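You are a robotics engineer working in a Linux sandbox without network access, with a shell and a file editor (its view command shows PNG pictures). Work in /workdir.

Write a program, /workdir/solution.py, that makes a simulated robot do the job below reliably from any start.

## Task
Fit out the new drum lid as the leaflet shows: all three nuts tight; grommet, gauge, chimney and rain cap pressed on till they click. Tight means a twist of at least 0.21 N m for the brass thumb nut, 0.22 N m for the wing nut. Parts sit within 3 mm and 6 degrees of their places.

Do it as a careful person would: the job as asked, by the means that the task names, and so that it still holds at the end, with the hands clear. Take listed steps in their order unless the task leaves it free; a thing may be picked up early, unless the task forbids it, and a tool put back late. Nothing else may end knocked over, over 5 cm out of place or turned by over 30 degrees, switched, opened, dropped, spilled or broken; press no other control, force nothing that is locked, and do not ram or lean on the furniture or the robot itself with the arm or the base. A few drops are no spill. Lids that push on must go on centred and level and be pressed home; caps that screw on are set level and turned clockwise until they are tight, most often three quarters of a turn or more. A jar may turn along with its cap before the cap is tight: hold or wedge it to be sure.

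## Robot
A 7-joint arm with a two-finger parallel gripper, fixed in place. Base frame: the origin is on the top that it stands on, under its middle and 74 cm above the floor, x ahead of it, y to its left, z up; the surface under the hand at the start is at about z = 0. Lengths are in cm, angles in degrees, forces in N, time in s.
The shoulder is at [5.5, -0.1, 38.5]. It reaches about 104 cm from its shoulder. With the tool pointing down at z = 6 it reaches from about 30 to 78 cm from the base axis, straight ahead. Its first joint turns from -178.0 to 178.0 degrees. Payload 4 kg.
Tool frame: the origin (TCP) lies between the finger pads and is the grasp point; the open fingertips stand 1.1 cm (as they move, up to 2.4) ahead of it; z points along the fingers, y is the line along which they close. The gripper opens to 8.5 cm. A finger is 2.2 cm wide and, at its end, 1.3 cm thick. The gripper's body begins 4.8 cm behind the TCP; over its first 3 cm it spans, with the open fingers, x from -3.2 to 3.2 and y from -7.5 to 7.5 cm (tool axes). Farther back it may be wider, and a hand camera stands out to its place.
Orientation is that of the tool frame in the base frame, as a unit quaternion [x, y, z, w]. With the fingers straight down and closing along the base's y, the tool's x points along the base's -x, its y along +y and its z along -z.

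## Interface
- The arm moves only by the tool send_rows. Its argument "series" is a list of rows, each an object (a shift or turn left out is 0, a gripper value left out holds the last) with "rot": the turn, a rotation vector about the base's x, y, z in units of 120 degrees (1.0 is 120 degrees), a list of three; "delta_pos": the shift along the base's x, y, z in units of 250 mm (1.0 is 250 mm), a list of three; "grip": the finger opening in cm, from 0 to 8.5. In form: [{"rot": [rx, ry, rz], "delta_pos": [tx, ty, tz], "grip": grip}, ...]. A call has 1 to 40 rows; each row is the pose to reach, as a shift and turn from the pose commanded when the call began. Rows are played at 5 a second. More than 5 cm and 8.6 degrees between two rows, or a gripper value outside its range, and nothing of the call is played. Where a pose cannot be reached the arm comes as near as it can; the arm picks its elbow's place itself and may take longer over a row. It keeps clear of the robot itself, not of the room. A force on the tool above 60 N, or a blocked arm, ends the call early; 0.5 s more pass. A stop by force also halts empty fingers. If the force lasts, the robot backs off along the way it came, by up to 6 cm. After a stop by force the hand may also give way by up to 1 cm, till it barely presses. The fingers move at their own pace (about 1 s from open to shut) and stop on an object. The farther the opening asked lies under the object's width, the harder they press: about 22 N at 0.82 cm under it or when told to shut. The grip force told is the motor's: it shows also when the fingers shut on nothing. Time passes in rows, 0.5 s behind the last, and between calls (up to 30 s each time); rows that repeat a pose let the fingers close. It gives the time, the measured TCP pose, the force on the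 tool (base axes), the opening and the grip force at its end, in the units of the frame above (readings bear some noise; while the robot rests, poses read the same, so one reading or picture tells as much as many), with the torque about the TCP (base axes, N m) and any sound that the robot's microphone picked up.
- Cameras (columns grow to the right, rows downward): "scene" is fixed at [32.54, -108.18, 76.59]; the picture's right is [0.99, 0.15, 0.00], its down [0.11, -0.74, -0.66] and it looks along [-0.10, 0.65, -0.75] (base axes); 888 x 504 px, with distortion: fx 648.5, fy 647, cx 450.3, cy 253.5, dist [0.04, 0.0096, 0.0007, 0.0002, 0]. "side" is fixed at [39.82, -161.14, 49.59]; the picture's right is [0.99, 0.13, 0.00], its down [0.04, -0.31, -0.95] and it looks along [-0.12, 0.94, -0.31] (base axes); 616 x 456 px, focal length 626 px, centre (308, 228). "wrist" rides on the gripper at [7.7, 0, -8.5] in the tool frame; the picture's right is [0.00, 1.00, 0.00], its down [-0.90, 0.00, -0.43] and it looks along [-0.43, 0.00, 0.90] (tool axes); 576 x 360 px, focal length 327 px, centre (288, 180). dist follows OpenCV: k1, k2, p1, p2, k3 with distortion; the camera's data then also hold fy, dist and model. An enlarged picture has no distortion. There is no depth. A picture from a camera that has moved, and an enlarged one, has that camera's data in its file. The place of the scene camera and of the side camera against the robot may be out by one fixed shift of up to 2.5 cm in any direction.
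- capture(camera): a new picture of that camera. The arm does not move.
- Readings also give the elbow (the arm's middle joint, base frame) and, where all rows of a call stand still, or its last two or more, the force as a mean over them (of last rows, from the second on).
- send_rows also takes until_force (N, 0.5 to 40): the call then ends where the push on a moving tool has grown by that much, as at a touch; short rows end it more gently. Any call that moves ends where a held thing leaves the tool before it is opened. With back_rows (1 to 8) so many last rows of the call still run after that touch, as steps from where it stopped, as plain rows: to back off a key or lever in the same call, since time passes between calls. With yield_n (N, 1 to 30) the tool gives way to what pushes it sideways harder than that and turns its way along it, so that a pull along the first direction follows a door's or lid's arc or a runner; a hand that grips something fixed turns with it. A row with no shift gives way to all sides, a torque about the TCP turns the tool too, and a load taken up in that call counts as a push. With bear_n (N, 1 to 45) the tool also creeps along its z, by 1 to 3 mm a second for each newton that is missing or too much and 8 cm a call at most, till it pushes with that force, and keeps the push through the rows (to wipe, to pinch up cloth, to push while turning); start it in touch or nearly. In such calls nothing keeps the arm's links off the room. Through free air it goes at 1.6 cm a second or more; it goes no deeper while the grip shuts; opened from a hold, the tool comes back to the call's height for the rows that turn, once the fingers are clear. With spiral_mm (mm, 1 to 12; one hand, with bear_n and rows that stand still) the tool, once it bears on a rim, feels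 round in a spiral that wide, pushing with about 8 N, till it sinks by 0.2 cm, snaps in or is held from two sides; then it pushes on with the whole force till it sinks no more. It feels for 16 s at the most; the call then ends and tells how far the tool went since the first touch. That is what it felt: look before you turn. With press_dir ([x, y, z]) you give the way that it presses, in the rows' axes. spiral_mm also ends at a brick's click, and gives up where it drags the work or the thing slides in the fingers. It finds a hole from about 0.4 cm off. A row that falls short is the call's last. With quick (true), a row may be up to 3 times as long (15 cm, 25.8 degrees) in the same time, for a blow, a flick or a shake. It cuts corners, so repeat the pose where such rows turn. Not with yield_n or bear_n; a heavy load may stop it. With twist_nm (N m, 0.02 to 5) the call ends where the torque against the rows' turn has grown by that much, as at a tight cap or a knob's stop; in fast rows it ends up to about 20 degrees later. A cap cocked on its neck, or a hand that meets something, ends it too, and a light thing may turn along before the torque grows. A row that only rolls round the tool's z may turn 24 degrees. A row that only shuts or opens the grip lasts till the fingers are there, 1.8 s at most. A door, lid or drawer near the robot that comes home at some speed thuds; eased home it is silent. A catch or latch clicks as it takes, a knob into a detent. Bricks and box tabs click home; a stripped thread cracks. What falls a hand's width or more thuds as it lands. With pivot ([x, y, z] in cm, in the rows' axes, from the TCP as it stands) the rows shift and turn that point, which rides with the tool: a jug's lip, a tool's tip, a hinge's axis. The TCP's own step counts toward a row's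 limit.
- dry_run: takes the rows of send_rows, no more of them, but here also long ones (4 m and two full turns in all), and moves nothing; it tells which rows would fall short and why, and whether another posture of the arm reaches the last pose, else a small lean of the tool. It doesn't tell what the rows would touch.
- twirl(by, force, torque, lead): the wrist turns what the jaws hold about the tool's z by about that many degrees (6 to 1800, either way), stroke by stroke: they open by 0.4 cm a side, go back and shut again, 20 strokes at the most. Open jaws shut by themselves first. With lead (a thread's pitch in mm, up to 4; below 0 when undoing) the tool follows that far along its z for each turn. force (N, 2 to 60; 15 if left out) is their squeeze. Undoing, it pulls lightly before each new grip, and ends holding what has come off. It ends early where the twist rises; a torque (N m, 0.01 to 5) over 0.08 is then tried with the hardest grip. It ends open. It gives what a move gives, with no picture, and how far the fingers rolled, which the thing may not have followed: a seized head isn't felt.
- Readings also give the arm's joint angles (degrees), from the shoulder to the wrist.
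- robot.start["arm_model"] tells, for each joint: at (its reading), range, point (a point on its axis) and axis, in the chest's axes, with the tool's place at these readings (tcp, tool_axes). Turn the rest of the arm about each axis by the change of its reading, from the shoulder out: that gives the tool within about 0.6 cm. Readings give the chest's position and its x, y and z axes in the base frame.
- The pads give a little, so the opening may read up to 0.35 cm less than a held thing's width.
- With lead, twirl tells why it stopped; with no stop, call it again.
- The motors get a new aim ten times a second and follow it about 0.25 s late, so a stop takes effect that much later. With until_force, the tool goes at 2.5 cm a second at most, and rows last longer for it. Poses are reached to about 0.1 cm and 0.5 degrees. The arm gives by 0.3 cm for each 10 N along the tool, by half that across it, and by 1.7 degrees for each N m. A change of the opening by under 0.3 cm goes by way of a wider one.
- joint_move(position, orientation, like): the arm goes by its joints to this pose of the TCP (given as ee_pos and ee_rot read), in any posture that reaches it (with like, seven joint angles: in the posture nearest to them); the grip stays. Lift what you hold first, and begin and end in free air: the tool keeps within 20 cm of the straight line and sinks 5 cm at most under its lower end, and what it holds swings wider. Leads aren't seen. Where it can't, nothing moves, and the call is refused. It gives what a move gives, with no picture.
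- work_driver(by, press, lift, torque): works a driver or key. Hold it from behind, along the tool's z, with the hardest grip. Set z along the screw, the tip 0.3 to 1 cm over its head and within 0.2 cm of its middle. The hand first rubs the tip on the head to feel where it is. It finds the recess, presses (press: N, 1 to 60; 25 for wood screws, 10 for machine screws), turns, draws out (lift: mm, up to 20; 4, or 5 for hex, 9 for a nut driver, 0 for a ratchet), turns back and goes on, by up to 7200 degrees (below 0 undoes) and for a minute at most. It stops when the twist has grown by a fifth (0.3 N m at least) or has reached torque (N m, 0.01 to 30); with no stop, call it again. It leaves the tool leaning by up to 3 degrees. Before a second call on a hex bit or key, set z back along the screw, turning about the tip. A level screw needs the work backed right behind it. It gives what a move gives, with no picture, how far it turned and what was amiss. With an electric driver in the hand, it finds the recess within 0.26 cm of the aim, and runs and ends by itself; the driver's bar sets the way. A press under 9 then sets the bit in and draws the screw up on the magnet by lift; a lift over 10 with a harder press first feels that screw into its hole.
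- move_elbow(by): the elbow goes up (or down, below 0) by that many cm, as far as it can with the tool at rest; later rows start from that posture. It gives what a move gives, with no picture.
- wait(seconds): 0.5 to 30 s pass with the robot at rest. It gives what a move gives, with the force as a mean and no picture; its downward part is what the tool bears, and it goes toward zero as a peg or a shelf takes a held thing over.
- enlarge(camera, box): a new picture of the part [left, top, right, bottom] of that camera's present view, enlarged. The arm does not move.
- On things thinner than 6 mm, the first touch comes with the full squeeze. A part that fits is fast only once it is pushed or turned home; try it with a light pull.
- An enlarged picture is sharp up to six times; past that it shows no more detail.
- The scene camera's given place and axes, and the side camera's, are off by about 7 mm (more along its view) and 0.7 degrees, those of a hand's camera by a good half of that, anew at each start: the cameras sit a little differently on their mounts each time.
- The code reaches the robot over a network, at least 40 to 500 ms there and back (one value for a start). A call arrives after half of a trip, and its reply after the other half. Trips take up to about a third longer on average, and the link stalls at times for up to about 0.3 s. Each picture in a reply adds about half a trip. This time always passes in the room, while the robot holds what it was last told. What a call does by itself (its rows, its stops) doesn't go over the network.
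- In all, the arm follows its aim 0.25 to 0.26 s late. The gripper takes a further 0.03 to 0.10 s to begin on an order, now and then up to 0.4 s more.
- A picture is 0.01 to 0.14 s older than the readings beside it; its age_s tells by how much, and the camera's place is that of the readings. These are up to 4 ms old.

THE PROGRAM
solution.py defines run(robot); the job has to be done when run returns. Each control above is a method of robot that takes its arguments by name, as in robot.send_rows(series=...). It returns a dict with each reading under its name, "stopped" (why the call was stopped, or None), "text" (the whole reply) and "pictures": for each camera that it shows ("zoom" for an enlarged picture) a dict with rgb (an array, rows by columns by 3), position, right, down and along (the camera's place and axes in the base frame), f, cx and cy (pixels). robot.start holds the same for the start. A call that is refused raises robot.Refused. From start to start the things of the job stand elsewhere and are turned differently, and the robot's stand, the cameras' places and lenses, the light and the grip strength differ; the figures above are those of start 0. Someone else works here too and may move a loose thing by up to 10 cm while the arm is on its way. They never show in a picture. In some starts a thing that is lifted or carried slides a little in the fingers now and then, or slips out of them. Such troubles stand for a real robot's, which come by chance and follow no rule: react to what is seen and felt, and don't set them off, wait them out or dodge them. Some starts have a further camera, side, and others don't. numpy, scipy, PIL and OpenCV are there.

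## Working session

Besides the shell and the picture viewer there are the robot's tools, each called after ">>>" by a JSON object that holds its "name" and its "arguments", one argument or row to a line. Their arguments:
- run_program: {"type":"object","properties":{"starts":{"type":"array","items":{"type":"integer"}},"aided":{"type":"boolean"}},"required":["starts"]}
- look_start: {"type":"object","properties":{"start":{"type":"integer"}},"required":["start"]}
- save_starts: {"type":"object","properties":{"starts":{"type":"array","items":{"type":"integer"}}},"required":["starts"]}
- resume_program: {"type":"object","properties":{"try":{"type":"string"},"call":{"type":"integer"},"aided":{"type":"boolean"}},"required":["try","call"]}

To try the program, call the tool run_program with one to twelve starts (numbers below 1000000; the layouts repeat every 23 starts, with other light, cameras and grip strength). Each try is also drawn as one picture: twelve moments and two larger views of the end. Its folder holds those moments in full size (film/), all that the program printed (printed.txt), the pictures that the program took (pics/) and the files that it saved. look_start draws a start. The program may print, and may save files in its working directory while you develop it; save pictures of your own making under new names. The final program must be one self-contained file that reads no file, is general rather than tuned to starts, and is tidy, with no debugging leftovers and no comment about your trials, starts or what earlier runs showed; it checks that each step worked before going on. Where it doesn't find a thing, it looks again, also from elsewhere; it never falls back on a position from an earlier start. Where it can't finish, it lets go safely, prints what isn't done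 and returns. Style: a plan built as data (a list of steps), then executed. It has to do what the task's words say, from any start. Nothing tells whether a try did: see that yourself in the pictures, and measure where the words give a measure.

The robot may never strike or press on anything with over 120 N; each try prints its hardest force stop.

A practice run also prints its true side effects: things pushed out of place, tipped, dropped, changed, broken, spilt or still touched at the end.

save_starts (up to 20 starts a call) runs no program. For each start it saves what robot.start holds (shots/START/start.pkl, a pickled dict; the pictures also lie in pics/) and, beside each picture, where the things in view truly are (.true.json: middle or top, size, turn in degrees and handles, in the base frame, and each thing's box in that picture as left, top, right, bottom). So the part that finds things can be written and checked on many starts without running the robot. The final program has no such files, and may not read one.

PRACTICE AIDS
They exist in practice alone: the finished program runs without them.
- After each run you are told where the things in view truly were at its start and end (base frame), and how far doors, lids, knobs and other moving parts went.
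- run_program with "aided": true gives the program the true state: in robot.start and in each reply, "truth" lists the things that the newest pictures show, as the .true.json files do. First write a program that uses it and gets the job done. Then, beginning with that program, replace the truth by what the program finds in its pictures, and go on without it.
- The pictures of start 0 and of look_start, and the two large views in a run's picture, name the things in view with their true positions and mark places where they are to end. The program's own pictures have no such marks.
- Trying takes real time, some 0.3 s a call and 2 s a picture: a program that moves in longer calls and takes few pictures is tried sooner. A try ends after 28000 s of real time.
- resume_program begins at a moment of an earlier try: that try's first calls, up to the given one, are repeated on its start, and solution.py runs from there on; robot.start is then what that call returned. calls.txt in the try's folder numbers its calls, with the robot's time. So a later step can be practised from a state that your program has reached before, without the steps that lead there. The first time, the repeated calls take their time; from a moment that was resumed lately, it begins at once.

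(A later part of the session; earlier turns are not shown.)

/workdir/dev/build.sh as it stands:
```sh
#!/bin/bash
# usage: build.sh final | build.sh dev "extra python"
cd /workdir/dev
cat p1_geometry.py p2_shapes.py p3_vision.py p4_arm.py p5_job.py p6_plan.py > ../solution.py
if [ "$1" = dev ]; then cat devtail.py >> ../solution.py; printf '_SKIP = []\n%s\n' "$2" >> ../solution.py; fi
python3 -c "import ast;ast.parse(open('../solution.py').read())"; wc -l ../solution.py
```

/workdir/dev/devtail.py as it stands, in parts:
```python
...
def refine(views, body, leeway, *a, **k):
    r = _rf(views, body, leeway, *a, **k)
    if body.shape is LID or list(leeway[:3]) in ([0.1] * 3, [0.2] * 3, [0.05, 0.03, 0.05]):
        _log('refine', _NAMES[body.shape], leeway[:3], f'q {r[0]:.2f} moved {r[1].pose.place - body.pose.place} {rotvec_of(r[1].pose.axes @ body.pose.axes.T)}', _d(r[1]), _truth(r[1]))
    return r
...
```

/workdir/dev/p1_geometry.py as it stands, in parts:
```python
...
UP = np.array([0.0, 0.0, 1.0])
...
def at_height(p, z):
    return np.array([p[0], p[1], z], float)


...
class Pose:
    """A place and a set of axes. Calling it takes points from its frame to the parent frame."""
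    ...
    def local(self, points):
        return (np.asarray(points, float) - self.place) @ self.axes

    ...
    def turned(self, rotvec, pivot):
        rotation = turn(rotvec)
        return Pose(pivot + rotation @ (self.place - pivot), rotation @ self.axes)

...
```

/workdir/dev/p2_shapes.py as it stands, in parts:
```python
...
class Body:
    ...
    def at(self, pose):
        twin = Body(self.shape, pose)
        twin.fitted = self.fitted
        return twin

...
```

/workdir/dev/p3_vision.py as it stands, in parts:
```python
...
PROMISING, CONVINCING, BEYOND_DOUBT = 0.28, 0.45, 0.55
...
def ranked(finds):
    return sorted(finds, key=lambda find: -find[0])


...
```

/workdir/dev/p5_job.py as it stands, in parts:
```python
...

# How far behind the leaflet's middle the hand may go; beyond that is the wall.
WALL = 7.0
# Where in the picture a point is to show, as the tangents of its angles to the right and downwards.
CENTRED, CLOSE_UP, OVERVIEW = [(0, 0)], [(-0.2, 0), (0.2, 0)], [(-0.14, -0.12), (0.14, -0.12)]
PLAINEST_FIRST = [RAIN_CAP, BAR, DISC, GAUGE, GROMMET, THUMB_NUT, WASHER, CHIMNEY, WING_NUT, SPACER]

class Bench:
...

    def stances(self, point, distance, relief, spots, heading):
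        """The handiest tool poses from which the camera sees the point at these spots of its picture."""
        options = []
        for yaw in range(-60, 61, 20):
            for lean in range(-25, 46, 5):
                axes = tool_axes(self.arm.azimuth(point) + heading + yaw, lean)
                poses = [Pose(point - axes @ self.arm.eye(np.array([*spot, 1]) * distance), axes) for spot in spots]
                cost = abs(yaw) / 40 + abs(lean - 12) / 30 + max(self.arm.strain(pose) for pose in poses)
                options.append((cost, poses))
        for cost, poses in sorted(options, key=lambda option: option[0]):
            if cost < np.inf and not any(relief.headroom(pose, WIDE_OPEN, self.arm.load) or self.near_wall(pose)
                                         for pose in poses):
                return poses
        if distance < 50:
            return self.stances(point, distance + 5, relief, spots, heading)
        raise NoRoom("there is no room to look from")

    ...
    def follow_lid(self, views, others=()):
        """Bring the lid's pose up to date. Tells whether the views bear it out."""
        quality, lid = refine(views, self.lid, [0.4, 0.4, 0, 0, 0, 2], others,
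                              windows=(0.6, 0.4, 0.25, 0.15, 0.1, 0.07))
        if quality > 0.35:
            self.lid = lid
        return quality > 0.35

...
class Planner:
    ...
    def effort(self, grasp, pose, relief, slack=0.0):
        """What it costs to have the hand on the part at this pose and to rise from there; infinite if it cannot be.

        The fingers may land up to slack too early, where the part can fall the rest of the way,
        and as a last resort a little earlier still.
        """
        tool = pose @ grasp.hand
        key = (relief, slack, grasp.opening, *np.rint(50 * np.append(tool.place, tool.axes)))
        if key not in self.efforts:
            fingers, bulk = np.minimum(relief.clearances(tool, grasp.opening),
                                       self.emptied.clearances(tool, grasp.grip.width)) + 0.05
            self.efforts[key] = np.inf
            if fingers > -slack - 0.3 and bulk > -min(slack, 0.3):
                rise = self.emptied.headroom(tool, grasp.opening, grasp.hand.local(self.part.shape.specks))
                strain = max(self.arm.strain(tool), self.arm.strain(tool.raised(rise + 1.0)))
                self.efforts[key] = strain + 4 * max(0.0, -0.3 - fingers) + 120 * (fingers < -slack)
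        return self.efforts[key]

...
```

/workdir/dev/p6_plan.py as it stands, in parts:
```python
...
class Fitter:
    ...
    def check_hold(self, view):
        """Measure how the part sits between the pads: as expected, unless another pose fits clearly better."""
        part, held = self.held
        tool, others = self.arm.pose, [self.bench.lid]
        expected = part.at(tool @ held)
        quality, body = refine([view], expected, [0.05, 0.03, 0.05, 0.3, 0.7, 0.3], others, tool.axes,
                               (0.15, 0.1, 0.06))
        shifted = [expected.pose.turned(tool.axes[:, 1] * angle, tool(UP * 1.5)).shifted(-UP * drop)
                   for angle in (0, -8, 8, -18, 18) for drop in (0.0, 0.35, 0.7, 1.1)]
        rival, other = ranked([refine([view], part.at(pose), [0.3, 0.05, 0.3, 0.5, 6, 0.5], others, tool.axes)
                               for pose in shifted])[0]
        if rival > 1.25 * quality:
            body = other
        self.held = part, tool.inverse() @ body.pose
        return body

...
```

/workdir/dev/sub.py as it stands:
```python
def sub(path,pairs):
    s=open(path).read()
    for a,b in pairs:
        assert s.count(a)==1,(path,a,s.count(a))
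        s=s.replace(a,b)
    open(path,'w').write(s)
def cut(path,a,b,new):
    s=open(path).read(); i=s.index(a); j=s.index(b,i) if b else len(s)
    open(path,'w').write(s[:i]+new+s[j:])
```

```bash
cd /workdir/dev; awk '$1>=778 && $1<=835 {p=1} $1>835 && $1+0==$1 {p=0} p' ../runs/022_start47/trace.txt | sed -e 's/ t [0-9.]* / /' | cut -c1-215 | head -90
```

```text
    778 send 2 [53.69, -55.25, 12.36] F [-0.03, 0.19, -0.03] [0.02, 0.03, -0.02] g 6.95 0.0 [-56, 71, -17, 37, 13, 66, 32]  
    779 send 3 [53.43, -55.1, 14.24] F [-1.1, 0.1, -0.9] [-0.01, 0.01, 0.0] g 6.95 0.0 [-56, 70, -17, 38, 12, 67, 32]  
    780 send 1 [53.27, -55.14, 15.06] F [0.1, -0.2, -0.4] [0.02, -0.01, 0.03] g 6.95 0.0 [-56, 69, -17, 38, 12, 68, 32]  
    781 send 9 [50.42, -58.0, 20.0] F [-0.17, -0.13, 0.13] [-0.01, 0.04, -0.03] g 8.53 0.0 [-56, 63, -9, 41, 8, 66, 1]  
    782 picture 127 zoom
    783 send 7 [56.94, -52.06, 20.07] F [-0.14, 0.42, 0.05] [-0.02, -0.01, -0.03] g 8.53 0.1 [-48, 62, -8, 43, 8, 65, -7]  
    784 picture 128 zoom
recognise gauge q 0.18 [ 53.87 -55.31   5.42] tilt 0.0 yaw -42.8 | true-est [-0.17  0.11 -3.97] tilt 0 yaw -40.0 [0.2s]
scan 103 postures [2.1s]
pin_down gauge 0.50 [ 53.7 -55.1   9.3] t180; 0.38 [ 52.7 -53.9   4.9] t32; 0.32 [ 53.3 -55.9   9.2] t161; | true-est [-0.01 -0.06 -4.75] tilt 0 yaw -40.0 [5.1s]
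recognise gauge q 0.49 [ 53.7  -55.13  12.28] tilt 180.0 yaw 149.6 | true-est [ 0.   -0.07 -4.73] tilt 0 yaw -40.0 [1.2s]
best none [0.0s]
best square lean 132 slants 48/42 w 4.60 hand [ 0.76 -0.76  4.54] cost 3.20 pick [ 66.4   57.81  60.51 -63.2 ] place [  67.68   41.94   73.5  -126.34] target [ 37.09 -56.16   3.3 ] tilt 90 yaw 72 [1.0s]
best square lean 132 slants 48/42 w 4.60 hand [ 0.76 -0.76  4.54] cost 3.20 pick [ 66.4   57.81  60.51 -63.2 ] place [  67.68   41.94   73.5  -126.34] target [ 37.09 -56.16   3.3 ] tilt 90 yaw 72 [1.0s]
    785 send 27 [52.71, -55.42, 12.02] F [0.25, 0.05, -0.32] [-0.01, 0.01, -0.01] g 6.06 0.1 [-74, 74, -17, 52, -39, 56, -72]  
    786 picture 129 zoom
refine gauge [0.1, 0.1, 0.1] q 0.45 moved [-0.05 -0.05  0.06] [0. 0. 0.] [ 53.65 -55.18  12.34] tilt 180.0 yaw 149.6 | true-est [ 0.05 -0.02 -4.79] tilt 0 yaw -40.0
refine gauge [0.2, 0.2, 0.2] q 0.44 moved [ 0.01 -0.    0.03] [-0.  0.  0.] [ 53.71 -55.14  12.31] tilt 180.0 yaw 149.6 | true-est [-0.01 -0.06 -4.76] tilt 0 yaw -40.0
    787 send 2 [52.71, -55.43, 12.04] F [0.0, 0.4, 0.1] [0.02, -0.02, 0.04] g 6.06 0.0 [-74, 74, -17, 52, -39, 56, -72]  
    788 send 9 until=5.0 [52.6, -55.39, 8.35] F [0.9, -0.7, 1.2] [-0.02, -0.02, -0.01] g 6.06 0.0 [-75, 78, -17, 51, -39, 55, -70]  
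    789 send 6 until=2.5 [52.65, -55.35, 7.79] F [0.0, -0.4, -0.1] [-0.01, 0.0, -0.01] g 6.06 0.0 [-74, 79, -17, 50, -39, 55, -70]  
    790 send 2 [52.68, -55.39, 7.87] F [-0.27, 0.15, 1.38] [-0.03, -0.03, -0.01] g 4.67 37.8 [-74, 78, -17, 50, -39, 55, -70]  
    791 send 5 until=8.0 [52.73, -55.3, 9.32] F [-0.5, -0.2, -0.2] [-0.04, -0.02, -0.01] g 4.67 38.1 [-74, 77, -17, 51, -39, 55, -71]  
    792 send 23 [34.77, -58.89, 8.44] F [15.83, -7.21, 17.19] [-0.42, -0.09, 0.15] g 4.67 37.3 [-34, 79, 37, 48, 4, 67, -109]  
    793 send 7 until=4.0 [34.77, -58.99, 8.37] F [-0.1, -1.4, -3.4] [0.02, 0.1, 0.0] g 4.67 37.1 [-34, 79, 38, 48, 4, 68, -109]  row 2: FORCE by as much as was asked; th
    794 send 2 [34.79, -58.87, 8.41] F [-0.01, -0.47, -0.51] [-0.02, -0.01, 0.03] g 6.16 0.1 [-34, 79, 38, 48, 4, 67, -109]  
    795 send 3 [35.99, -58.28, 9.84] F [0.3, 0.3, 0.6] [0.05, 0.0, 0.02] g 6.16 0.1 [-33, 78, 38, 47, 4, 70, -109]  
    796 send 24 [31.96, -59.99, 25.14] F [0.35, 0.24, 0.16] [-0.01, 0.03, 0.04] g 8.49 0.1 [-71, 47, -6, 64, 3, 59, 3]  
    797 picture 130 wrist
    798 send 7 [40.31, -55.55, 25.14] F [0.03, -0.17, -0.43] [0.0, 0.0, -0.01] g 8.49 0.1 [-61, 47, -5, 64, 4, 59, -6]  
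    799 picture 131 wrist
scan 103 postures [65.7s]
pin_down gauge 0.56 [ 34.1 -59.6   4.5] t0; 0.50 [ 33.4 -59.2   4.6] t16; 0.48 [ 33.7 -59.2   4.5] t10; | true-est [-0.1   0.02 -0.04] tilt 0 yaw -28.0 [3.9s]
    800 send 7 [38.31, -57.57, 16.24] F [-0.12, 0.05, -0.54] [0.02, -0.02, 0.0] g 8.49 0.1 [-63, 54, -4, 68, 4, 49, -6]  
    801 picture 132 zoom
    802 send 7 [30.26, -61.55, 16.16] F [-0.27, 0.0, 0.11] [-0.02, 0.03, 0.01] g 8.49 0.0 [-72, 54, -6, 68, 5, 48, 1]  
    803 picture 133 zoom
recognise gauge q 0.77 [ 34.07 -59.62   1.39] tilt 0.0 yaw -28.1 | true-est [-0.07  0.02  0.06] tilt 0 yaw -28.0 [1.0s]
best square lean 0 slants 0/0 w 4.60 hand [0.   0.   6.94] cost 0.00 pick [65.68  0.   59.48 36.24] place [36.74  0.   15.63 14.26] target [ 23.73 -32.37   1.5 ] tilt 0 yaw -46 [0.1s]
    804 send 10 [34.18, -59.66, 11.34] F [0.14, 0.05, 0.31] [0.01, 0.0, 0.02] g 6.03 0.1 [-70, 66, -13, 51, 13, 64, 30]  
    805 picture 134 zoom
refine gauge [0.1, 0.1, 0.1] q 0.74 moved [-0.03  0.   -0.05] [0. 0. 0.] [ 34.04 -59.62   1.34] tilt 0.0 yaw -28.1 | true-est [-0.04  0.02  0.11] tilt 0 yaw -28.0
refine gauge [0.2, 0.2, 0.2] q 0.70 moved [-0. -0. -0.] [0.   0.   0.53] [ 34.07 -59.62   1.39] tilt 0.0 yaw -27.6 | true-est [-0.07  0.02  0.06] tilt 0 yaw -28.0
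    806 send 2 [34.2, -59.67, 11.22] F [-0.9, 0.8, -0.5] [-0.01, -0.01, -0.03] g 6.03 0.1 [-70, 66, -13, 51, 13, 64, 31]  
    807 send 6 until=5.0 [34.17, -59.58, 8.75] F [0.5, 0.6, 0.4] [0.03, 0.02, 0.0] g 6.03 0.2 [-70, 67, -13, 53, 13, 61, 31]  
    808 send 6 until=2.5 [34.21, -59.67, 8.33] F [-0.5, 0.0, 0.1] [-0.02, 0.0, -0.01] g 6.03 0.1 [-70, 68, -12, 52, 13, 61, 31]  
    809 send 2 [34.21, -59.68, 8.36] F [-0.21, 0.14, 0.06] [0.01, -0.01, 0.0] g 4.7 38.0 [-70, 68, -12, 52, 13, 61, 31]  
    810 send 5 until=8.0 [34.18, -59.68, 9.9] F [-0.2, 0.6, 0.8] [-0.02, 0.0, -0.01] g 4.7 37.9 [-70, 66, -13, 52, 13, 62, 31]  
    811 send 14 [31.94, -47.91, 15.95] F [1.0, -1.0, 0.0] [0.21, 0.08, 0.04] g 4.6 36.3 [-70, 42, -11, 98, 10, 28, 15]  row 9: the arm was blocked; the commande
PRINT gauge: the arm was stopped: stopped in row 9: the arm was blocked; the commanded pose is now the measured one; trying again
    812 send 9 [34.18, -59.65, 10.05] F [-1.85, 0.35, -4.23] [0.02, 0.22, 0.0] g 4.6 36.4 [-70, 66, -12, 54, 13, 61, 30]  
    813 send 4 until=4.0 [34.23, -59.63, 10.0] F [-1.3, 0.6, -3.0] [-0.03, 0.11, 0.0] g 4.6 36.1 [-70, 66, -12, 54, 13, 61, 30]  row 3: FORCE by as much as was asked; th
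    814 send 2 [34.11, -59.69, 9.99] F [-0.07, -0.05, -0.45] [-0.01, -0.01, -0.02] g 6.05 0.1 [-69, 66, -12, 53, 13, 62, 30]  
    815 send 4 [34.1, -59.67, 11.98] F [-0.6, -0.1, 0.8] [0.01, 0.0, -0.02] g 6.05 0.1 [-69, 64, -12, 53, 13, 63, 30]  
    816 send 10 [29.35, -60.78, 25.29] F [-0.27, 0.08, 0.27] [-0.02, 0.0, -0.02] g 8.51 0.1 [-72, 47, -5, 65, 4, 58, 3]  
    817 picture 135 wrist
    818 send 7 [37.96, -56.81, 25.22] F [0.22, 0.41, 0.04] [0.03, 0.0, -0.02] g 8.51 0.1 [-62, 47, -4, 65, 4, 58, -6]  
    819 picture 136 wrist
scan 103 postures [65.7s]
pin_down gauge 0.59 [ 34.8 -59.3   4.4] t13; 0.51 [ 35.2 -59.9   4.6] t0; 0.45 [ 35.2 -59.1   4.8] t17; | true-est [ 0.42 -0.49  0.1 ] tilt 0 yaw -46.0 [3.8s]
    820 send 7 [38.66, -57.21, 15.97] F [-0.11, -0.12, -0.44] [0.0, 0.05, 0.0] g 8.51 0.0 [-62, 54, -4, 69, 6, 48, -8]  
    821 picture 137 zoom
    822 send 7 [30.75, -61.05, 15.9] F [-0.18, 0.17, 0.04] [0.02, 0.02, 0.04] g 8.51 0.0 [-71, 54, -6, 68, 6, 48, 1]  
    823 picture 138 zoom
recognise gauge q 0.78 [ 35.24 -59.84   1.35] tilt 0.0 yaw -46.3 | true-est [-0.04  0.04  0.1 ] tilt 0 yaw -46.0 [1.0s]
best square lean 0 slants 0/0 w 4.60 hand [0.   0.   6.94] cost 0.00 pick [66.4   0.   60.95  2.2 ] place [36.74  0.   15.63 -0.74] target [ 23.73 -32.37   1.5 ] tilt 0 yaw -46 [0.0s]
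    824 send 6 [35.2, -59.71, 11.27] F [0.15, 0.3, -0.28] [0.0, -0.01, 0.0] g 6.04 0.1 [-66, 66, -5, 51, 5, 64, 0]  
    825 picture 139 zoom
refine gauge [0.1, 0.1, 0.1] q 0.78 moved [-0.02 -0.    0.04] [0. 0. 0.] [ 35.23 -59.84   1.39] tilt 0.0 yaw -46.3 | true-est [-0.03  0.04  0.06] tilt 0 yaw -46.0
refine gauge [0.2, 0.2, 0.2] q 0.71 moved [-0.01 -0.01  0.03] [-0.    0.    0.18] [ 35.24 -59.85   1.38] tilt 0.0 yaw -46.2 | true-est [-0.04  0.05  0.07] tilt 0 yaw -46.0
    826 send 2 [35.29, -59.76, 11.31] F [0.3, -0.2, 0.3] [-0.03, 0.0, 0.01] g 6.04 0.0 [-66, 66, -5, 50, 5, 64, 1]  
    827 send 6 until=5.0 [35.22, -59.85, 8.84] F [-0.7, 1.1, 0.0] [0.02, 0.01, 0.0] g 6.04 0.1 [-66, 68, -5, 50, 5, 62, 1]  
    828 send 6 until=2.5 [35.25, -59.87, 8.35] F [-0.4, -0.5, 0.1] [0.01, 0.03, 0.01] g 6.04 0.1 [-66, 68, -5, 50, 5, 62, 1]  
    829 send 2 [35.21, -59.92, 8.33] F [0.03, -0.09, 0.0] [0.01, 0.0, 0.06] g 4.68 37.5 [-66, 68, -5, 50, 5, 62, 0]  
    830 send 5 until=8.0 [35.25, -59.91, 9.99] F [-0.1, 0.0, 0.5] [-0.01, -0.02, 0.03] g 4.68 37.2 [-66, 67, -5, 50, 5, 63, 0]  
    831 send 14 [23.65, -32.39, 15.01] F [-0.35, 0.4, -0.18] [-0.01, 0.0, 0.02] g 4.68 37.8 [-65, 33, -5, 120, 6, 27, -6]  
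    832 picture 140 zoom
    833 picture 141 wrist
refine gauge [0.05, 0.03, 0.05] q 0.30 moved [ 0.02 -0.02 -0.02] [-0.41  0.03 -0.02] [ 23.66 -32.38   8.02] tilt 0.4 yaw -46.4 | true-est [ 0.44 -0.84  0.33] tilt 28 yaw -45.0
check_hold held [2.33 0.04 6.33] [ 24.73 -34.45   8.68] tilt 25.6 yaw -46.6 | true-est [-0.04  0.07 -0.03] tilt 28 yaw -45.0 [1.0s]
refine new drum lid [0.4, 0.4, 0] q 0.08 moved [-0.    0.07  0.  ] [ 0.    0.   -1.15] [ 14.09 -33.23  -0.  ] tilt 0.0 yaw -47.4 | true-est [-8.09  7.43  0.05] tilt 0 yaw -56.0
    834 send 9 [14.68, -35.94, 26.72] F [-0.3, 0.16, -0.08] [0.03, 0.0, -0.02] g 4.68 37.5 [-79, 13, -2, 122, 0, 35, 1]  
    835 picture 142 wrist
PRINT gauge: the lid is no longer where it was; trying again
```

```bash
cd /workdir/dev; export OMP_NUM_THREADS=1; python3 t43.py | tail -52
```

```text
9648
elbow y >0:
[[  20.   -2.   38.    4.   30.   -1.   42.  -57.   79.  -15.]
 [  24.   -3.   54.    4.   32.    1.   57.  -51.   78.  -22.]
 [   8.    3.   54.    4.   32.   -2.   55.  -87.   79.   20.]
 [  21.   -3.   54.    4.   32.   -0.   56.  -52.   78.  -21.]
 [  10.    3.   55.    4.   32.   -1.   56.  -89.   79.   20.]
 [  27.   -4.   55.    5.   32.    3.   58.  -52.   77.  -22.]
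 [  22.   -2.   53.    3.   32.    0.   56.  -54.   78.  -20.]
 [  18.   -3.   54.    4.   32.   -2.   55.  -53.   79.  -21.]
 [  22.   -2.   55.    3.   32.    0.   57.  -52.   78.  -20.]
 [  20.   -3.   54.    4.   32.   -0.   56.  -53.   78.  -21.]
 [  31.  -15.   56.   18.   61.    3.   56.  -38.   58. -109.]
 [  31.  -15.   50.   20.   61.    3.   50.  -38.   53. -111.]
 [  31.  -15.   58.   18.   62.    2.   58.  -37.   59. -106.]
 [  50.  -35.   77.   36.   68.   -1.   72.  -44.   45. -123.]
 [  14.  -35.   71.   37.   65.   -2.   66.  -35.   53. -125.]
 [  20.   -3.   54.    4.   32.   -1.   56.  -51.   78.  -20.]
 [  59.  -38.   72.   41.   64.    3.   66.  -46.   44. -134.]
 [  60.  -39.   72.   41.   64.    3.   66.  -45.   42. -134.]
 [  59.  -38.   72.   41.   64.    3.   66.  -45.   44. -133.]
 [  21.   -4.   55.    5.   32.   -0.   56.  -52.   78.  -22.]
 [  25.  -27.   33.   57.   38.    6.   18.  -35.   63. -159.]
 [  16.   -3.   53.    4.   34.   -2.   54.  -70.   79.  -19.]
 [  39.  -39.   71.   41.   64.   -1.   62.  -46.   48. -134.]
 [  14.   -1.   63.    1.   54.   -1.   64.  -30.   74. -150.]
 [  63.  -44.   86.   44.   70.   -2.   80.  -45.   38. -124.]
 [  30.  -35.   49.   50.   34.    6.   31.  -39.   63.    8.]
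 [  29.  -37.   51.   51.   34.    6.   33.  -38.   63.    6.]
 [  26.  -36.   51.   50.   34.    5.   34.  -36.   63.    5.]
 [  26.  -37.   49.   53.   35.    6.   31.  -36.   60.    0.]
 [  24.  -35.   53.   47.   35.    5.   38.  -35.   64.    7.]
 [  68.  -39.   77.   40.   68.   -1.   74.  -46.   38. -126.]]
side lean -50 7 swing pct [-25. -24. -20. -12. -12.] y max -11.0
side lean -40 22 swing pct [-25. -22.  -9.  29.  30.] y max 6.0
side lean -30 4 swing pct [-12. -12. -12.  20.  25.] y max 6.0
side lean -20 30 swing pct [-28.  -7.  10.  15.  18.] y max -6.0
side lean -10 3051 swing pct [-77. -23.  -4.  14.  42.] y max 3.0
side lean 0 3219 swing pct [-82. -26.  -5.  15.  39.] y max -1.0
side lean 10 115 swing pct [-69. -36. -21.  -3.  25.] y max -20.0
side lean 20 28 swing pct [-68. -42.  -9.  15.  16.] y max -27.0
side lean 30 26 swing pct [-26. -25.   5.  13.  13.] y max -37.0
side lean 40 2 swing pct [-20. -20. -18. -17. -17.] y max -43.0
```

```bash
cd /workdir/dev; mkdir -p bak/024; cp p*.py bak/024/; export OMP_NUM_THREADS=1; python3 - <<'E'
from sub import *
sub('p5_job.py',[
('''# How far behind the leaflet's middle the hand may go; beyond that is the wall.
WALL = 7.0
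''','''# How far behind the leaflet's middle the hand may go; beyond that is the wall.
WALL = 7.0
# How far from there the wrist has to be for the elbow to swing freely.
ELBOW_ROOM = 20.0
'''),
('''    def stances(self,''','''    def crowding(self, tool):
        """By how much the wrist is too near the wall."""
        return max(0.0, self.leaflet.pose.local(tool(-self.arm.links[2] * UP))[1] + ELBOW_ROOM - WALL)

    def stances(self,'''),
('''        quality, lid = refine(views, self.lid, [0.4, 0.4, 0, 0, 0, 2], others,
                              windows=(0.6, 0.4, 0.25, 0.15, 0.1, 0.07))
        if quality > 0.35:
            self.lid = lid
''','''        quality, lid = refine(views, self.lid, [0.4, 0.4, 0.03, 0, 0, 2], others,
                              windows=(0.6, 0.4, 0.25, 0.15, 0.1, 0.07))
        if quality > 0.35:
            self.lid.pose = Pose(at_height(lid.pose.place, self.lid.pose.place[2]), lid.pose.axes)
'''),
('''                self.efforts[key] = strain + 4 * max(0.0, -0.3 - fingers) + 120 * (fingers < -slack)
''','''                drop = 4 * max(0.0, -0.3 - fingers) + 120 * (fingers < -slack)
                self.efforts[key] = strain + drop + self.bench.crowding(tool)
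''')])
sub('p6_plan.py',[
('''        quality, body = refine([view], expected, [0.05, 0.03, 0.05, 0.3, 0.7, 0.3], others, tool.axes,
                               (0.15, 0.1, 0.06))
        shifted = [expected.pose.turned(tool.axes[:, 1] * angle, tool(UP * 1.5)).shifted(-UP * drop)
                   for angle in (0, -8, 8, -18, 18) for drop in (0.0, 0.35, 0.7, 1.1)]
        rival, other = ranked([refine([view], part.at(pose), [0.3, 0.05, 0.3, 0.5, 6, 0.5], others, tool.axes)
                               for pose in shifted])[0]
        if rival > 1.25 * quality:
            body = other
''','''        quality, body = refine([view], expected, [0.15, 0.05, 0.15, 0.3, 0.7, 0.3], others, tool.axes)
        if quality < CONVINCING:
            slid = [expected.pose.turned(tool.axes[:, 1] * angle, tool(UP * 1.5)).shifted(-UP * drop)
                    for angle in (0, -8, 8, -18, 18) for drop in (0.0, 0.35, 0.7, 1.1)]
            rivals = [refine([view], part.at(pose), [0.3, 0.05, 0.3, 0.5, 6, 0.5], others, tool.axes) for pose in slid]
            body = ranked([(1.25 * quality, body), *rivals])[0][1]
''')])
E
sed -i 's/\[0.05, 0.03, 0.05\])/[0.15, 0.05, 0.15])/' devtail.py; grep -n "0.15, 0.05" devtail.py; cat t20.py | head -40; python3 t20.py 2>&1 | tail -30
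```

```text
49:    if body.shape is LID or list(leeway[:3]) in ([0.1] * 3, [0.2] * 3, [0.15, 0.05, 0.15]):
# planner on recorded landings: chain of layovers till direct
from mock import *
NAMES=[s.name for s in PLAN]
def scene(o):
    f=world(); b=f.bench; k=NAMES.index(o['step'])
    b.lid=Body(LID,Pose(*o['lid'])); b.board=Body(BOARD,Pose(*o['board']))
    lf=Body(LEAFLET,Pose(at_height(o['leaflet']['centre'],0),spin(o['leaflet']['yaw']))); b.leaflet=lf
    parts=list(b.loose)
    for s,p in zip(PLAN[:k],parts): b.loose.remove(p); p.pose=Pose([*s.spot,s.seat]); b.lid.fitted.append(p)
    part=parts[k]; part.pose=Pose(o['place'],o['axes'])
    sunk=-b.ground().gap(part.lowest[None]); part.pose=part.pose.raised(sunk if 0<sunk<.35 else 0)
    return f,part,PLAN[k]
def plan(f,part,step,n=0):
    pl=Planner(f.bench,part,[]); turns=[(6.0 if a and part.shape is GAUGE else 0.0,a) for a in range(0,360,step.period or 15)]
    slack=0.0 if step.fastening=='press' else max(.3,.5*(step.mouth-step.seat))
    c=pl.direct(f.goal(step),turns,slack,12+6*n)
    if c: return 'D',c
    c=pl.layover
    if c: return 'L',c
    return 'D',pl.direct(f.goal(step),turns,slack,np.inf)
def desc(kind,c):
    g,t=c; return f"{kind}{'p' if g.pinch else ''} w{g.grip.width:.1f} s{slant((g.pose@g.hand).axes):.0f}/{slant((t@g.hand).axes):.0f} c{g.cost:.1f}"+(f" ->t{t.tilt:.0f}" if kind=='L' else '')
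def chain(o):
    f,part,step=scene(o); out=[]
    for n in range(5):
        kind,c=plan(f,part,step,n)
        if not c: return False,out+['NONE']
        out.append(desc(kind,c))
        if kind=='D': return True,out
        t=c[1]; tilt=t.tilt
        if part.shape is WING_NUT and tilt>45: part.pose=resting(WING_NUT,spin(bearing(t.axes[:,2]))@pitch(95)@spin(73),at_height(t(WING_NUT.middle),1)).pose
        elif part.shape is BAR and tilt<46: part.pose=resting(BAR,t.levelled(t.place).axes,at_height(t(BAR.middle),2)).pose
        elif tilt<46 and part.shape not in (GROMMET,GAUGE): part.pose=resting(part.shape,t.levelled(t.place).axes,at_height(t(part.shape.middle),1)).pose
        else: part.pose=t
    return False,out
if __name__=='__main__':
    O=pickle.load(open('landings.pkl','rb'))
    for i,o in sorted(enumerate(O),key=lambda io:io[1]['key']):
        if len(sys.argv)>1 and o['key'] not in sys.argv[1:]: continue
        t0=time.time(); ok,out=chain(o); P=Pose(o['place'],o['axes'])
78 | start4 | chimney | [ 40.  -35.3   2.4] | t93 | OK  | L w4.4 s31/46 c6.6 ->t20 | D w4.4 s8/8 c0.5 | 3s
90 | start5 | chimney | [ 24.9 -24.6   6.7] | t90 | OK  | L w4.4 s42/48 c5.1 ->t0 | D w4.4 s20/20 c2.0 | 5s
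91 | start5 | chimney | [ 38.7 -55.1   3.1] | t90 | OK  | L w4.4 s18/52 c1.4 ->t20 | D w4.4 s8/8 c0.5 | 3s
92 | start5 | chimney | [ 20.6 -58.2   3.1] | t89 | OK  | D w4.4 s41/48 c4.7 | 1s
107 | start7 | chimney | [ 39.4 -30.7   2.1] | t90 | OK  | Lp w7.0 s0/0 c6.1 ->t90 | D w4.4 s42/48 c4.6 | 3s
116 | start8 | chimney | [ 16.  -23.2   8.6] | t18 | OK  | D w4.4 s7/25 c0.5 | 1s
126 | start9 | chimney | [ 15.4 -21.1   8.7] | t21 | OK  | D w4.4 s9/30 c1.0 | 1s
75 | start4 | disc | [ 28.1 -47.8   1.4] | t15 | OK  | D w7.4 s7/8 c3.3 | 1s
112 | start8 | disc | [ 36.5 -49.8   3.2] | t32 | OK  | D w7.4 s16/25 c5.8 | 1s
10 | start0 | gauge | [ 50.8 -50.3   2.2] | t66 | OK  | Lp w4.9 s0/0 c46.4 ->t66 | D w4.6 s18/48 c1.7 | 9s
22 | start1 | gauge | [ 46.7 -43.3   4.1] | t179 | OK  | L w0.4 s1/1 c3.8 ->t179 | L w0.4 s48/42 c7.5 ->t90 | D w4.6 s44/48 c4.9 | 11s
55 | start23 | gauge | [ 40.6 -34.7   3. ] | t179 | OK  | L w0.4 s1/1 c2.1 ->t179 | L w4.6 s47/42 c7.2 ->t90 | D w4.6 s42/48 c4.0 | 8s
99 | start6 | gauge | [ 58.4 -51.    2.9] | t180 | OK  | L w0.4 s12/12 c2.8 ->t180 | L w0.4 s42/48 c5.3 ->t90 | D w4.6 s42/48 c6.0 | 5s
40 | start2 | grommet | [ 39.  -50.2   2.1] | t90 | OK  | L w2.6 s36/36 c2.4 ->t90 | D w2.6 s48/42 c7.5 | 4s
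41 | start2 | grommet | [ 23.7 -58.6   2.2] | t90 | OK  | L w2.6 s0/41 c0.9 ->t49 | D w2.6 s37/12 c3.3 | 3s
114 | start8 | grommet | [ 39.  -48.3   2. ] | t50 | OK  | L w2.6 s16/17 c1.1 ->t49 | D w2.6 s37/12 c3.3 | 5s
115 | start8 | grommet | [ 37.9 -61.2   2.1] | t89 | OK  | L w2.6 s1/41 c0.0 ->t49 | D w2.6 s37/12 c2.5 | 3s
125 | start9 | grommet | [ 30.7 -37.3   1. ] | t49 | OK  | Lp w2.6 s0/0 c10.4 ->t49 | D w2.6 s45/4 c3.1 | 11s
120 | start9 | handle | [ 25.9 -57.    2.5] | t10 | OK  | D w2.6 s2/8 c0.2 | 0s
5 | start0 | spacer | [  9.8 -27.5   5.7] | t0 | BAD | NONE | 21s
26 | start11 | spacer | [ 11.5 -24.    5.3] | t90 | OK  | L w1.8 s15/0 c6.5 ->t90 | D w1.8 s42/48 c6.0 | 2s
94 | start6 | spacer | [ 25.7 -46.6   0.8] | t90 | OK  | Lp w2.4 s0/0 c8.3 ->t90 | D w1.8 s42/48 c4.8 | 8s
111 | start8 | thumb | [ 26.9 -48.6   1. ] | t14 | OK  | D w2.9 s10/4 c1.6 | 1s
28 | start11 | washer | [  8.5 -38.1   6.6] | t39 | OK  | D w2.2 s39/0 c3.4 | 3s
85 | start5 | washer | [ 17.1 -42.6   5.4] | t90 | OK  | L w2.2 s16/44 c2.4 ->t40 | D w2.2 s0/0 c0.9 | 3s
86 | start5 | washer | [ 26.9 -61.1   1.7] | t32 | OK  | L w2.2 s7/25 c3.0 ->t0 | D w2.2 s8/8 c3.7 | 11s
39 | start2 | wing | [  7.9 -42.6   5.7] | t100 | OK  | Lp w3.5 s24/47 c18.3 ->t32 | D w1.4 s0/0 c0.0 | 2s
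53 | start23 | wing | [ 22.1 -51.1   0.6] | t92 | OK  | Lp w3.7 s16/44 c12.4 ->t32 | D w1.4 s0/0 c0.0 | 2s
87 | start5 | wing | [ 10.  -40.6   5.3] | t96 | OK  | Lp w3.2 s8/6 c11.3 ->t90 | Lp w3.7 s32/43 c12.7 ->t20 | D w1.4 s0/0 c0.0 | 3s
124 | start9 | wing | [ 28.3 -60.7   2.1] | t7 | OK  | D w3.8 s7/0 c2.0 | 0s
```

```bash
cd /workdir/dev; ./build.sh dev "_SKIP=['spacer','handle','thumb','disc','washer','wing']"
```

```text
1817 ../solution.py
```

>>> {"name": "run_program", "arguments": {
  "starts": [92,93,94,95],
  "aided": true
}}

```text
start 92: the program ran to its end; ended at 375 s after 141 calls; force stops 0; side effects: none; picture: runs/024_start92/film.png
truly, at the start (base frame, cm): new drum lid middle [13.8, -31.8, 5.0], turned -46.0 degrees; steel spacer middle [28.3, -53.7, 2.2], turned -45.0 degrees; steel spacer middle [31.8, -57.3, 2.2], turned -45.0 degrees; wooden handle bar middle [28.6, -63.3, 2.8], turned -45.0 degrees; damper disc middle [36.1, -49.5, 2.9], turned -45.0 degrees; copper washer middle [42.4, -55.9, 2.2], turned -45.0 degrees; brass thumb nut middle [36.4, -61.9, 1.8], turned -45.0 degrees; brass thumb nut middle [41.0, -66.5, 1.8], turned -45.0 degrees; wing nut middle [37.5, -72.1, 2.1], turned -45.0 degrees; chimney pipe middle [41.4, -42.8, 4.5], turned -45.0 degrees; red rain cap middle [47.4, -48.8, 3.0], turned -45.0 degrees; blue grommet middle [48.1, -60.8, 2.4], turned -45.0 degrees; pit gauge middle [53.7, -55.2, 4.5], turned -45.0 degrees; hardware board middle [39.2, -56.9, 2.8], turned -45.0 degrees; leaflet middle [44.4, -21.4, 13.3], turned -41.0 degrees
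truly, at the end (base frame, cm): new drum lid middle [13.8, -31.7, 5.0], turned -46.0 degrees; steel spacer middle [28.3, -53.7, 2.2], turned -45.0 degrees; steel spacer middle [31.8, -57.3, 2.2], turned -45.0 degrees; wooden handle bar middle [28.6, -63.3, 2.8], turned -45.0 degrees; damper disc middle [36.1, -49.5, 2.9], turned -45.0 degrees; copper washer middle [42.4, -55.9, 2.2], turned -45.0 degrees; brass thumb nut middle [36.4, -61.9, 1.8], turned -45.0 degrees; brass thumb nut middle [41.0, -66.5, 1.8], turned -45.0 degrees; wing nut middle [37.5, -72.1, 2.1], turned -45.0 degrees; chimney pipe middle [15.3, -22.3, 8.0], turned -45.0 degrees; red rain cap middle [15.3, -22.3, 12.4], turned -47.0 degrees; blue grommet middle [23.5, -30.8, 4.7], turned -91.0 degrees; pit gauge middle [23.5, -30.8, 4.6], turned -47.0 degrees; leaflet middle [44.4, -21.4, 13.3], turned -41.0 degrees
end t 374.7 calls 141 cpu 160

start 93: the program ran to its end; ended at 398 s after 146 calls; force stops 0; side effects: none; picture: runs/024_start93/film.png
truly, at the start (base frame, cm): new drum lid middle [13.9, -33.3, 5.0], turned -46.0 degrees; steel spacer middle [28.3, -53.7, 2.2], turned -45.0 degrees; steel spacer middle [31.8, -57.3, 2.2], turned -45.0 degrees; wooden handle bar middle [28.6, -63.3, 2.8], turned -45.0 degrees; damper disc middle [36.1, -49.5, 2.9], turned -45.0 degrees; copper washer middle [42.4, -55.9, 2.2], turned -45.0 degrees; brass thumb nut middle [36.4, -61.9, 1.8], turned -45.0 degrees; brass thumb nut middle [41.0, -66.5, 1.8], turned -45.0 degrees; wing nut middle [37.5, -72.1, 2.1], turned -45.0 degrees; chimney pipe middle [41.4, -42.8, 4.5], turned -45.0 degrees; red rain cap middle [47.4, -48.8, 3.0], turned -45.0 degrees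; blue grommet middle [48.1, -60.8, 2.4], turned -45.0 degrees; pit gauge middle [53.7, -55.2, 4.5], turned -45.0 degrees; leaflet middle [45.7, -24.7, 13.3], turned -46.0 degrees; hardware board middle [39.2, -56.9, 2.8], turned -45.0 degrees
truly, at the end (base frame, cm): new drum lid middle [13.9, -33.3, 5.0], turned -46.0 degrees; steel spacer middle [28.3, -53.7, 2.2], turned -45.0 degrees; steel spacer middle [31.8, -57.3, 2.2], turned -45.0 degrees; wooden handle bar middle [28.6, -63.3, 2.8], turned -45.0 degrees; damper disc middle [36.1, -49.5, 2.9], turned -45.0 degrees; copper washer middle [42.4, -55.9, 2.2], turned -45.0 degrees; brass thumb nut middle [36.4, -61.9, 1.8], turned -45.0 degrees; brass thumb nut middle [41.0, -66.5, 1.8], turned -45.0 degrees; wing nut middle [37.5, -72.1, 2.1], turned -45.0 degrees; chimney pipe middle [15.4, -23.8, 8.0], turned -46.0 degrees; red rain cap middle [15.4, -23.8, 12.4], turned -44.0 degrees; blue grommet middle [23.5, -32.4, 4.7], turned -16.0 degrees; pit gauge middle [23.5, -32.4, 4.6], turned -46.0 degrees; leaflet middle [45.7, -24.7, 13.3], turned -46.0 degrees
end t 398.0 calls 146 cpu 163

start 94: the program ran to its end; ended at 387 s after 139 calls; force stops 0; side effects: none; picture: runs/024_start94/film.png
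truly, at the start (base frame, cm): new drum lid middle [14.6, -34.7, 5.0], turned -45.0 degrees; steel spacer middle [28.3, -53.7, 2.2], turned -45.0 degrees; steel spacer middle [31.8, -57.3, 2.2], turned -45.0 degrees; wooden handle bar middle [28.6, -63.3, 2.8], turned -45.0 degrees; damper disc middle [36.1, -49.5, 2.9], turned -45.0 degrees; copper washer middle [42.4, -55.9, 2.2], turned -45.0 degrees; brass thumb nut middle [36.4, -61.9, 1.8], turned -45.0 degrees; brass thumb nut middle [41.0, -66.5, 1.8], turned -45.0 degrees; wing nut middle [37.5, -72.1, 2.1], turned -45.0 degrees; chimney pipe middle [41.4, -42.8, 4.5], turned -45.0 degrees; red rain cap middle [47.4, -48.8, 3.0], turned -45.0 degrees; blue grommet middle [48.1, -60.8, 2.4], turned -45.0 degrees; pit gauge middle [53.7, -55.2, 4.5], turned -45.0 degrees
truly, at the end (base frame, cm): new drum lid middle [14.6, -34.7, 5.0], turned -45.0 degrees; steel spacer middle [28.3, -53.7, 2.2], turned -45.0 degrees; steel spacer middle [31.8, -57.3, 2.2], turned -45.0 degrees; wooden handle bar middle [28.6, -63.3, 2.8], turned -45.0 degrees; damper disc middle [36.1, -49.5, 2.9], turned -45.0 degrees; copper washer middle [42.4, -55.9, 2.2], turned -45.0 degrees; brass thumb nut middle [36.4, -61.9, 1.8], turned -45.0 degrees; brass thumb nut middle [41.0, -66.5, 1.8], turned -45.0 degrees; wing nut middle [37.5, -72.1, 2.1], turned -45.0 degrees; chimney pipe middle [15.9, -25.3, 8.0], turned -45.0 degrees; red rain cap middle [15.9, -25.3, 12.4], turned -48.0 degrees; blue grommet middle [24.2, -33.6, 4.7], turned -75.0 degrees; pit gauge middle [24.2, -33.6, 4.6], turned -45.0 degrees; leaflet middle [37.5, -16.4, 13.3], turned -44.0 degrees
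truly, parts that move: brown takeout box right inner wall turns from 90 (shut) to 0 (open) degrees: 0 at the start, 0 to 0 on the way, 0 at the end; brown takeout box right outer wall turns from 90 (shut) to 0 (open) degrees: 0 at the start, 0 to 0 on the way, 0 at the end
end t 386.4 calls 139 cpu 160

start 95: the program ran to its end; ended at 452 s after 158 calls; force stops 0; side effects: none; picture: runs/024_start95/film.png
truly, at the start (base frame, cm): new drum lid middle [14.3, -31.7, 5.0], turned -44.0 degrees; steel spacer middle [28.3, -53.7, 2.2], turned -45.0 degrees; steel spacer middle [31.8, -57.3, 2.2], turned -45.0 degrees; wooden handle bar middle [28.6, -63.3, 2.8], turned -45.0 degrees; damper disc middle [36.1, -49.5, 2.9], turned -45.0 degrees; copper washer middle [42.4, -55.9, 2.2], turned -45.0 degrees; brass thumb nut middle [36.4, -61.9, 1.8], turned -45.0 degrees; brass thumb nut middle [41.0, -66.5, 1.8], turned -45.0 degrees; wing nut middle [37.5, -72.1, 2.1], turned -45.0 degrees; chimney pipe middle [41.4, -42.8, 4.5], turned -45.0 degrees; red rain cap middle [47.4, -48.8, 3.0], turned -45.0 degrees; blue grommet middle [48.1, -60.8, 2.4], turned -45.0 degrees; pit gauge middle [53.7, -55.2, 4.5], turned -45.0 degrees
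truly, at the end (base frame, cm): new drum lid middle [14.3, -31.7, 5.0], turned -44.0 degrees; steel spacer middle [28.3, -53.7, 2.2], turned -45.0 degrees; steel spacer middle [31.8, -57.3, 2.2], turned -45.0 degrees; wooden handle bar middle [28.6, -63.3, 2.8], turned -45.0 degrees; damper disc middle [36.1, -49.5, 2.9], turned -45.0 degrees; copper washer middle [42.4, -55.9, 2.2], turned -45.0 degrees; brass thumb nut middle [36.4, -61.9, 1.8], turned -45.0 degrees; brass thumb nut middle [41.0, -66.5, 1.8], turned -45.0 degrees; wing nut middle [37.5, -72.1, 2.1], turned -45.0 degrees; chimney pipe middle [15.3, -22.2, 8.0], turned -43.0 degrees; red rain cap middle [15.3, -22.2, 12.4], turned -46.0 degrees; blue grommet middle [23.9, -30.3, 4.7], turned -88.0 degrees; pit gauge middle [23.9, -30.3, 4.6], turned -43.0 degrees; leaflet middle [44.0, -20.1, 13.3], turned -42.0 degrees
rain cap: the part is no longer where it was; trying again
end t 452.1 calls 158 cpu 206
```

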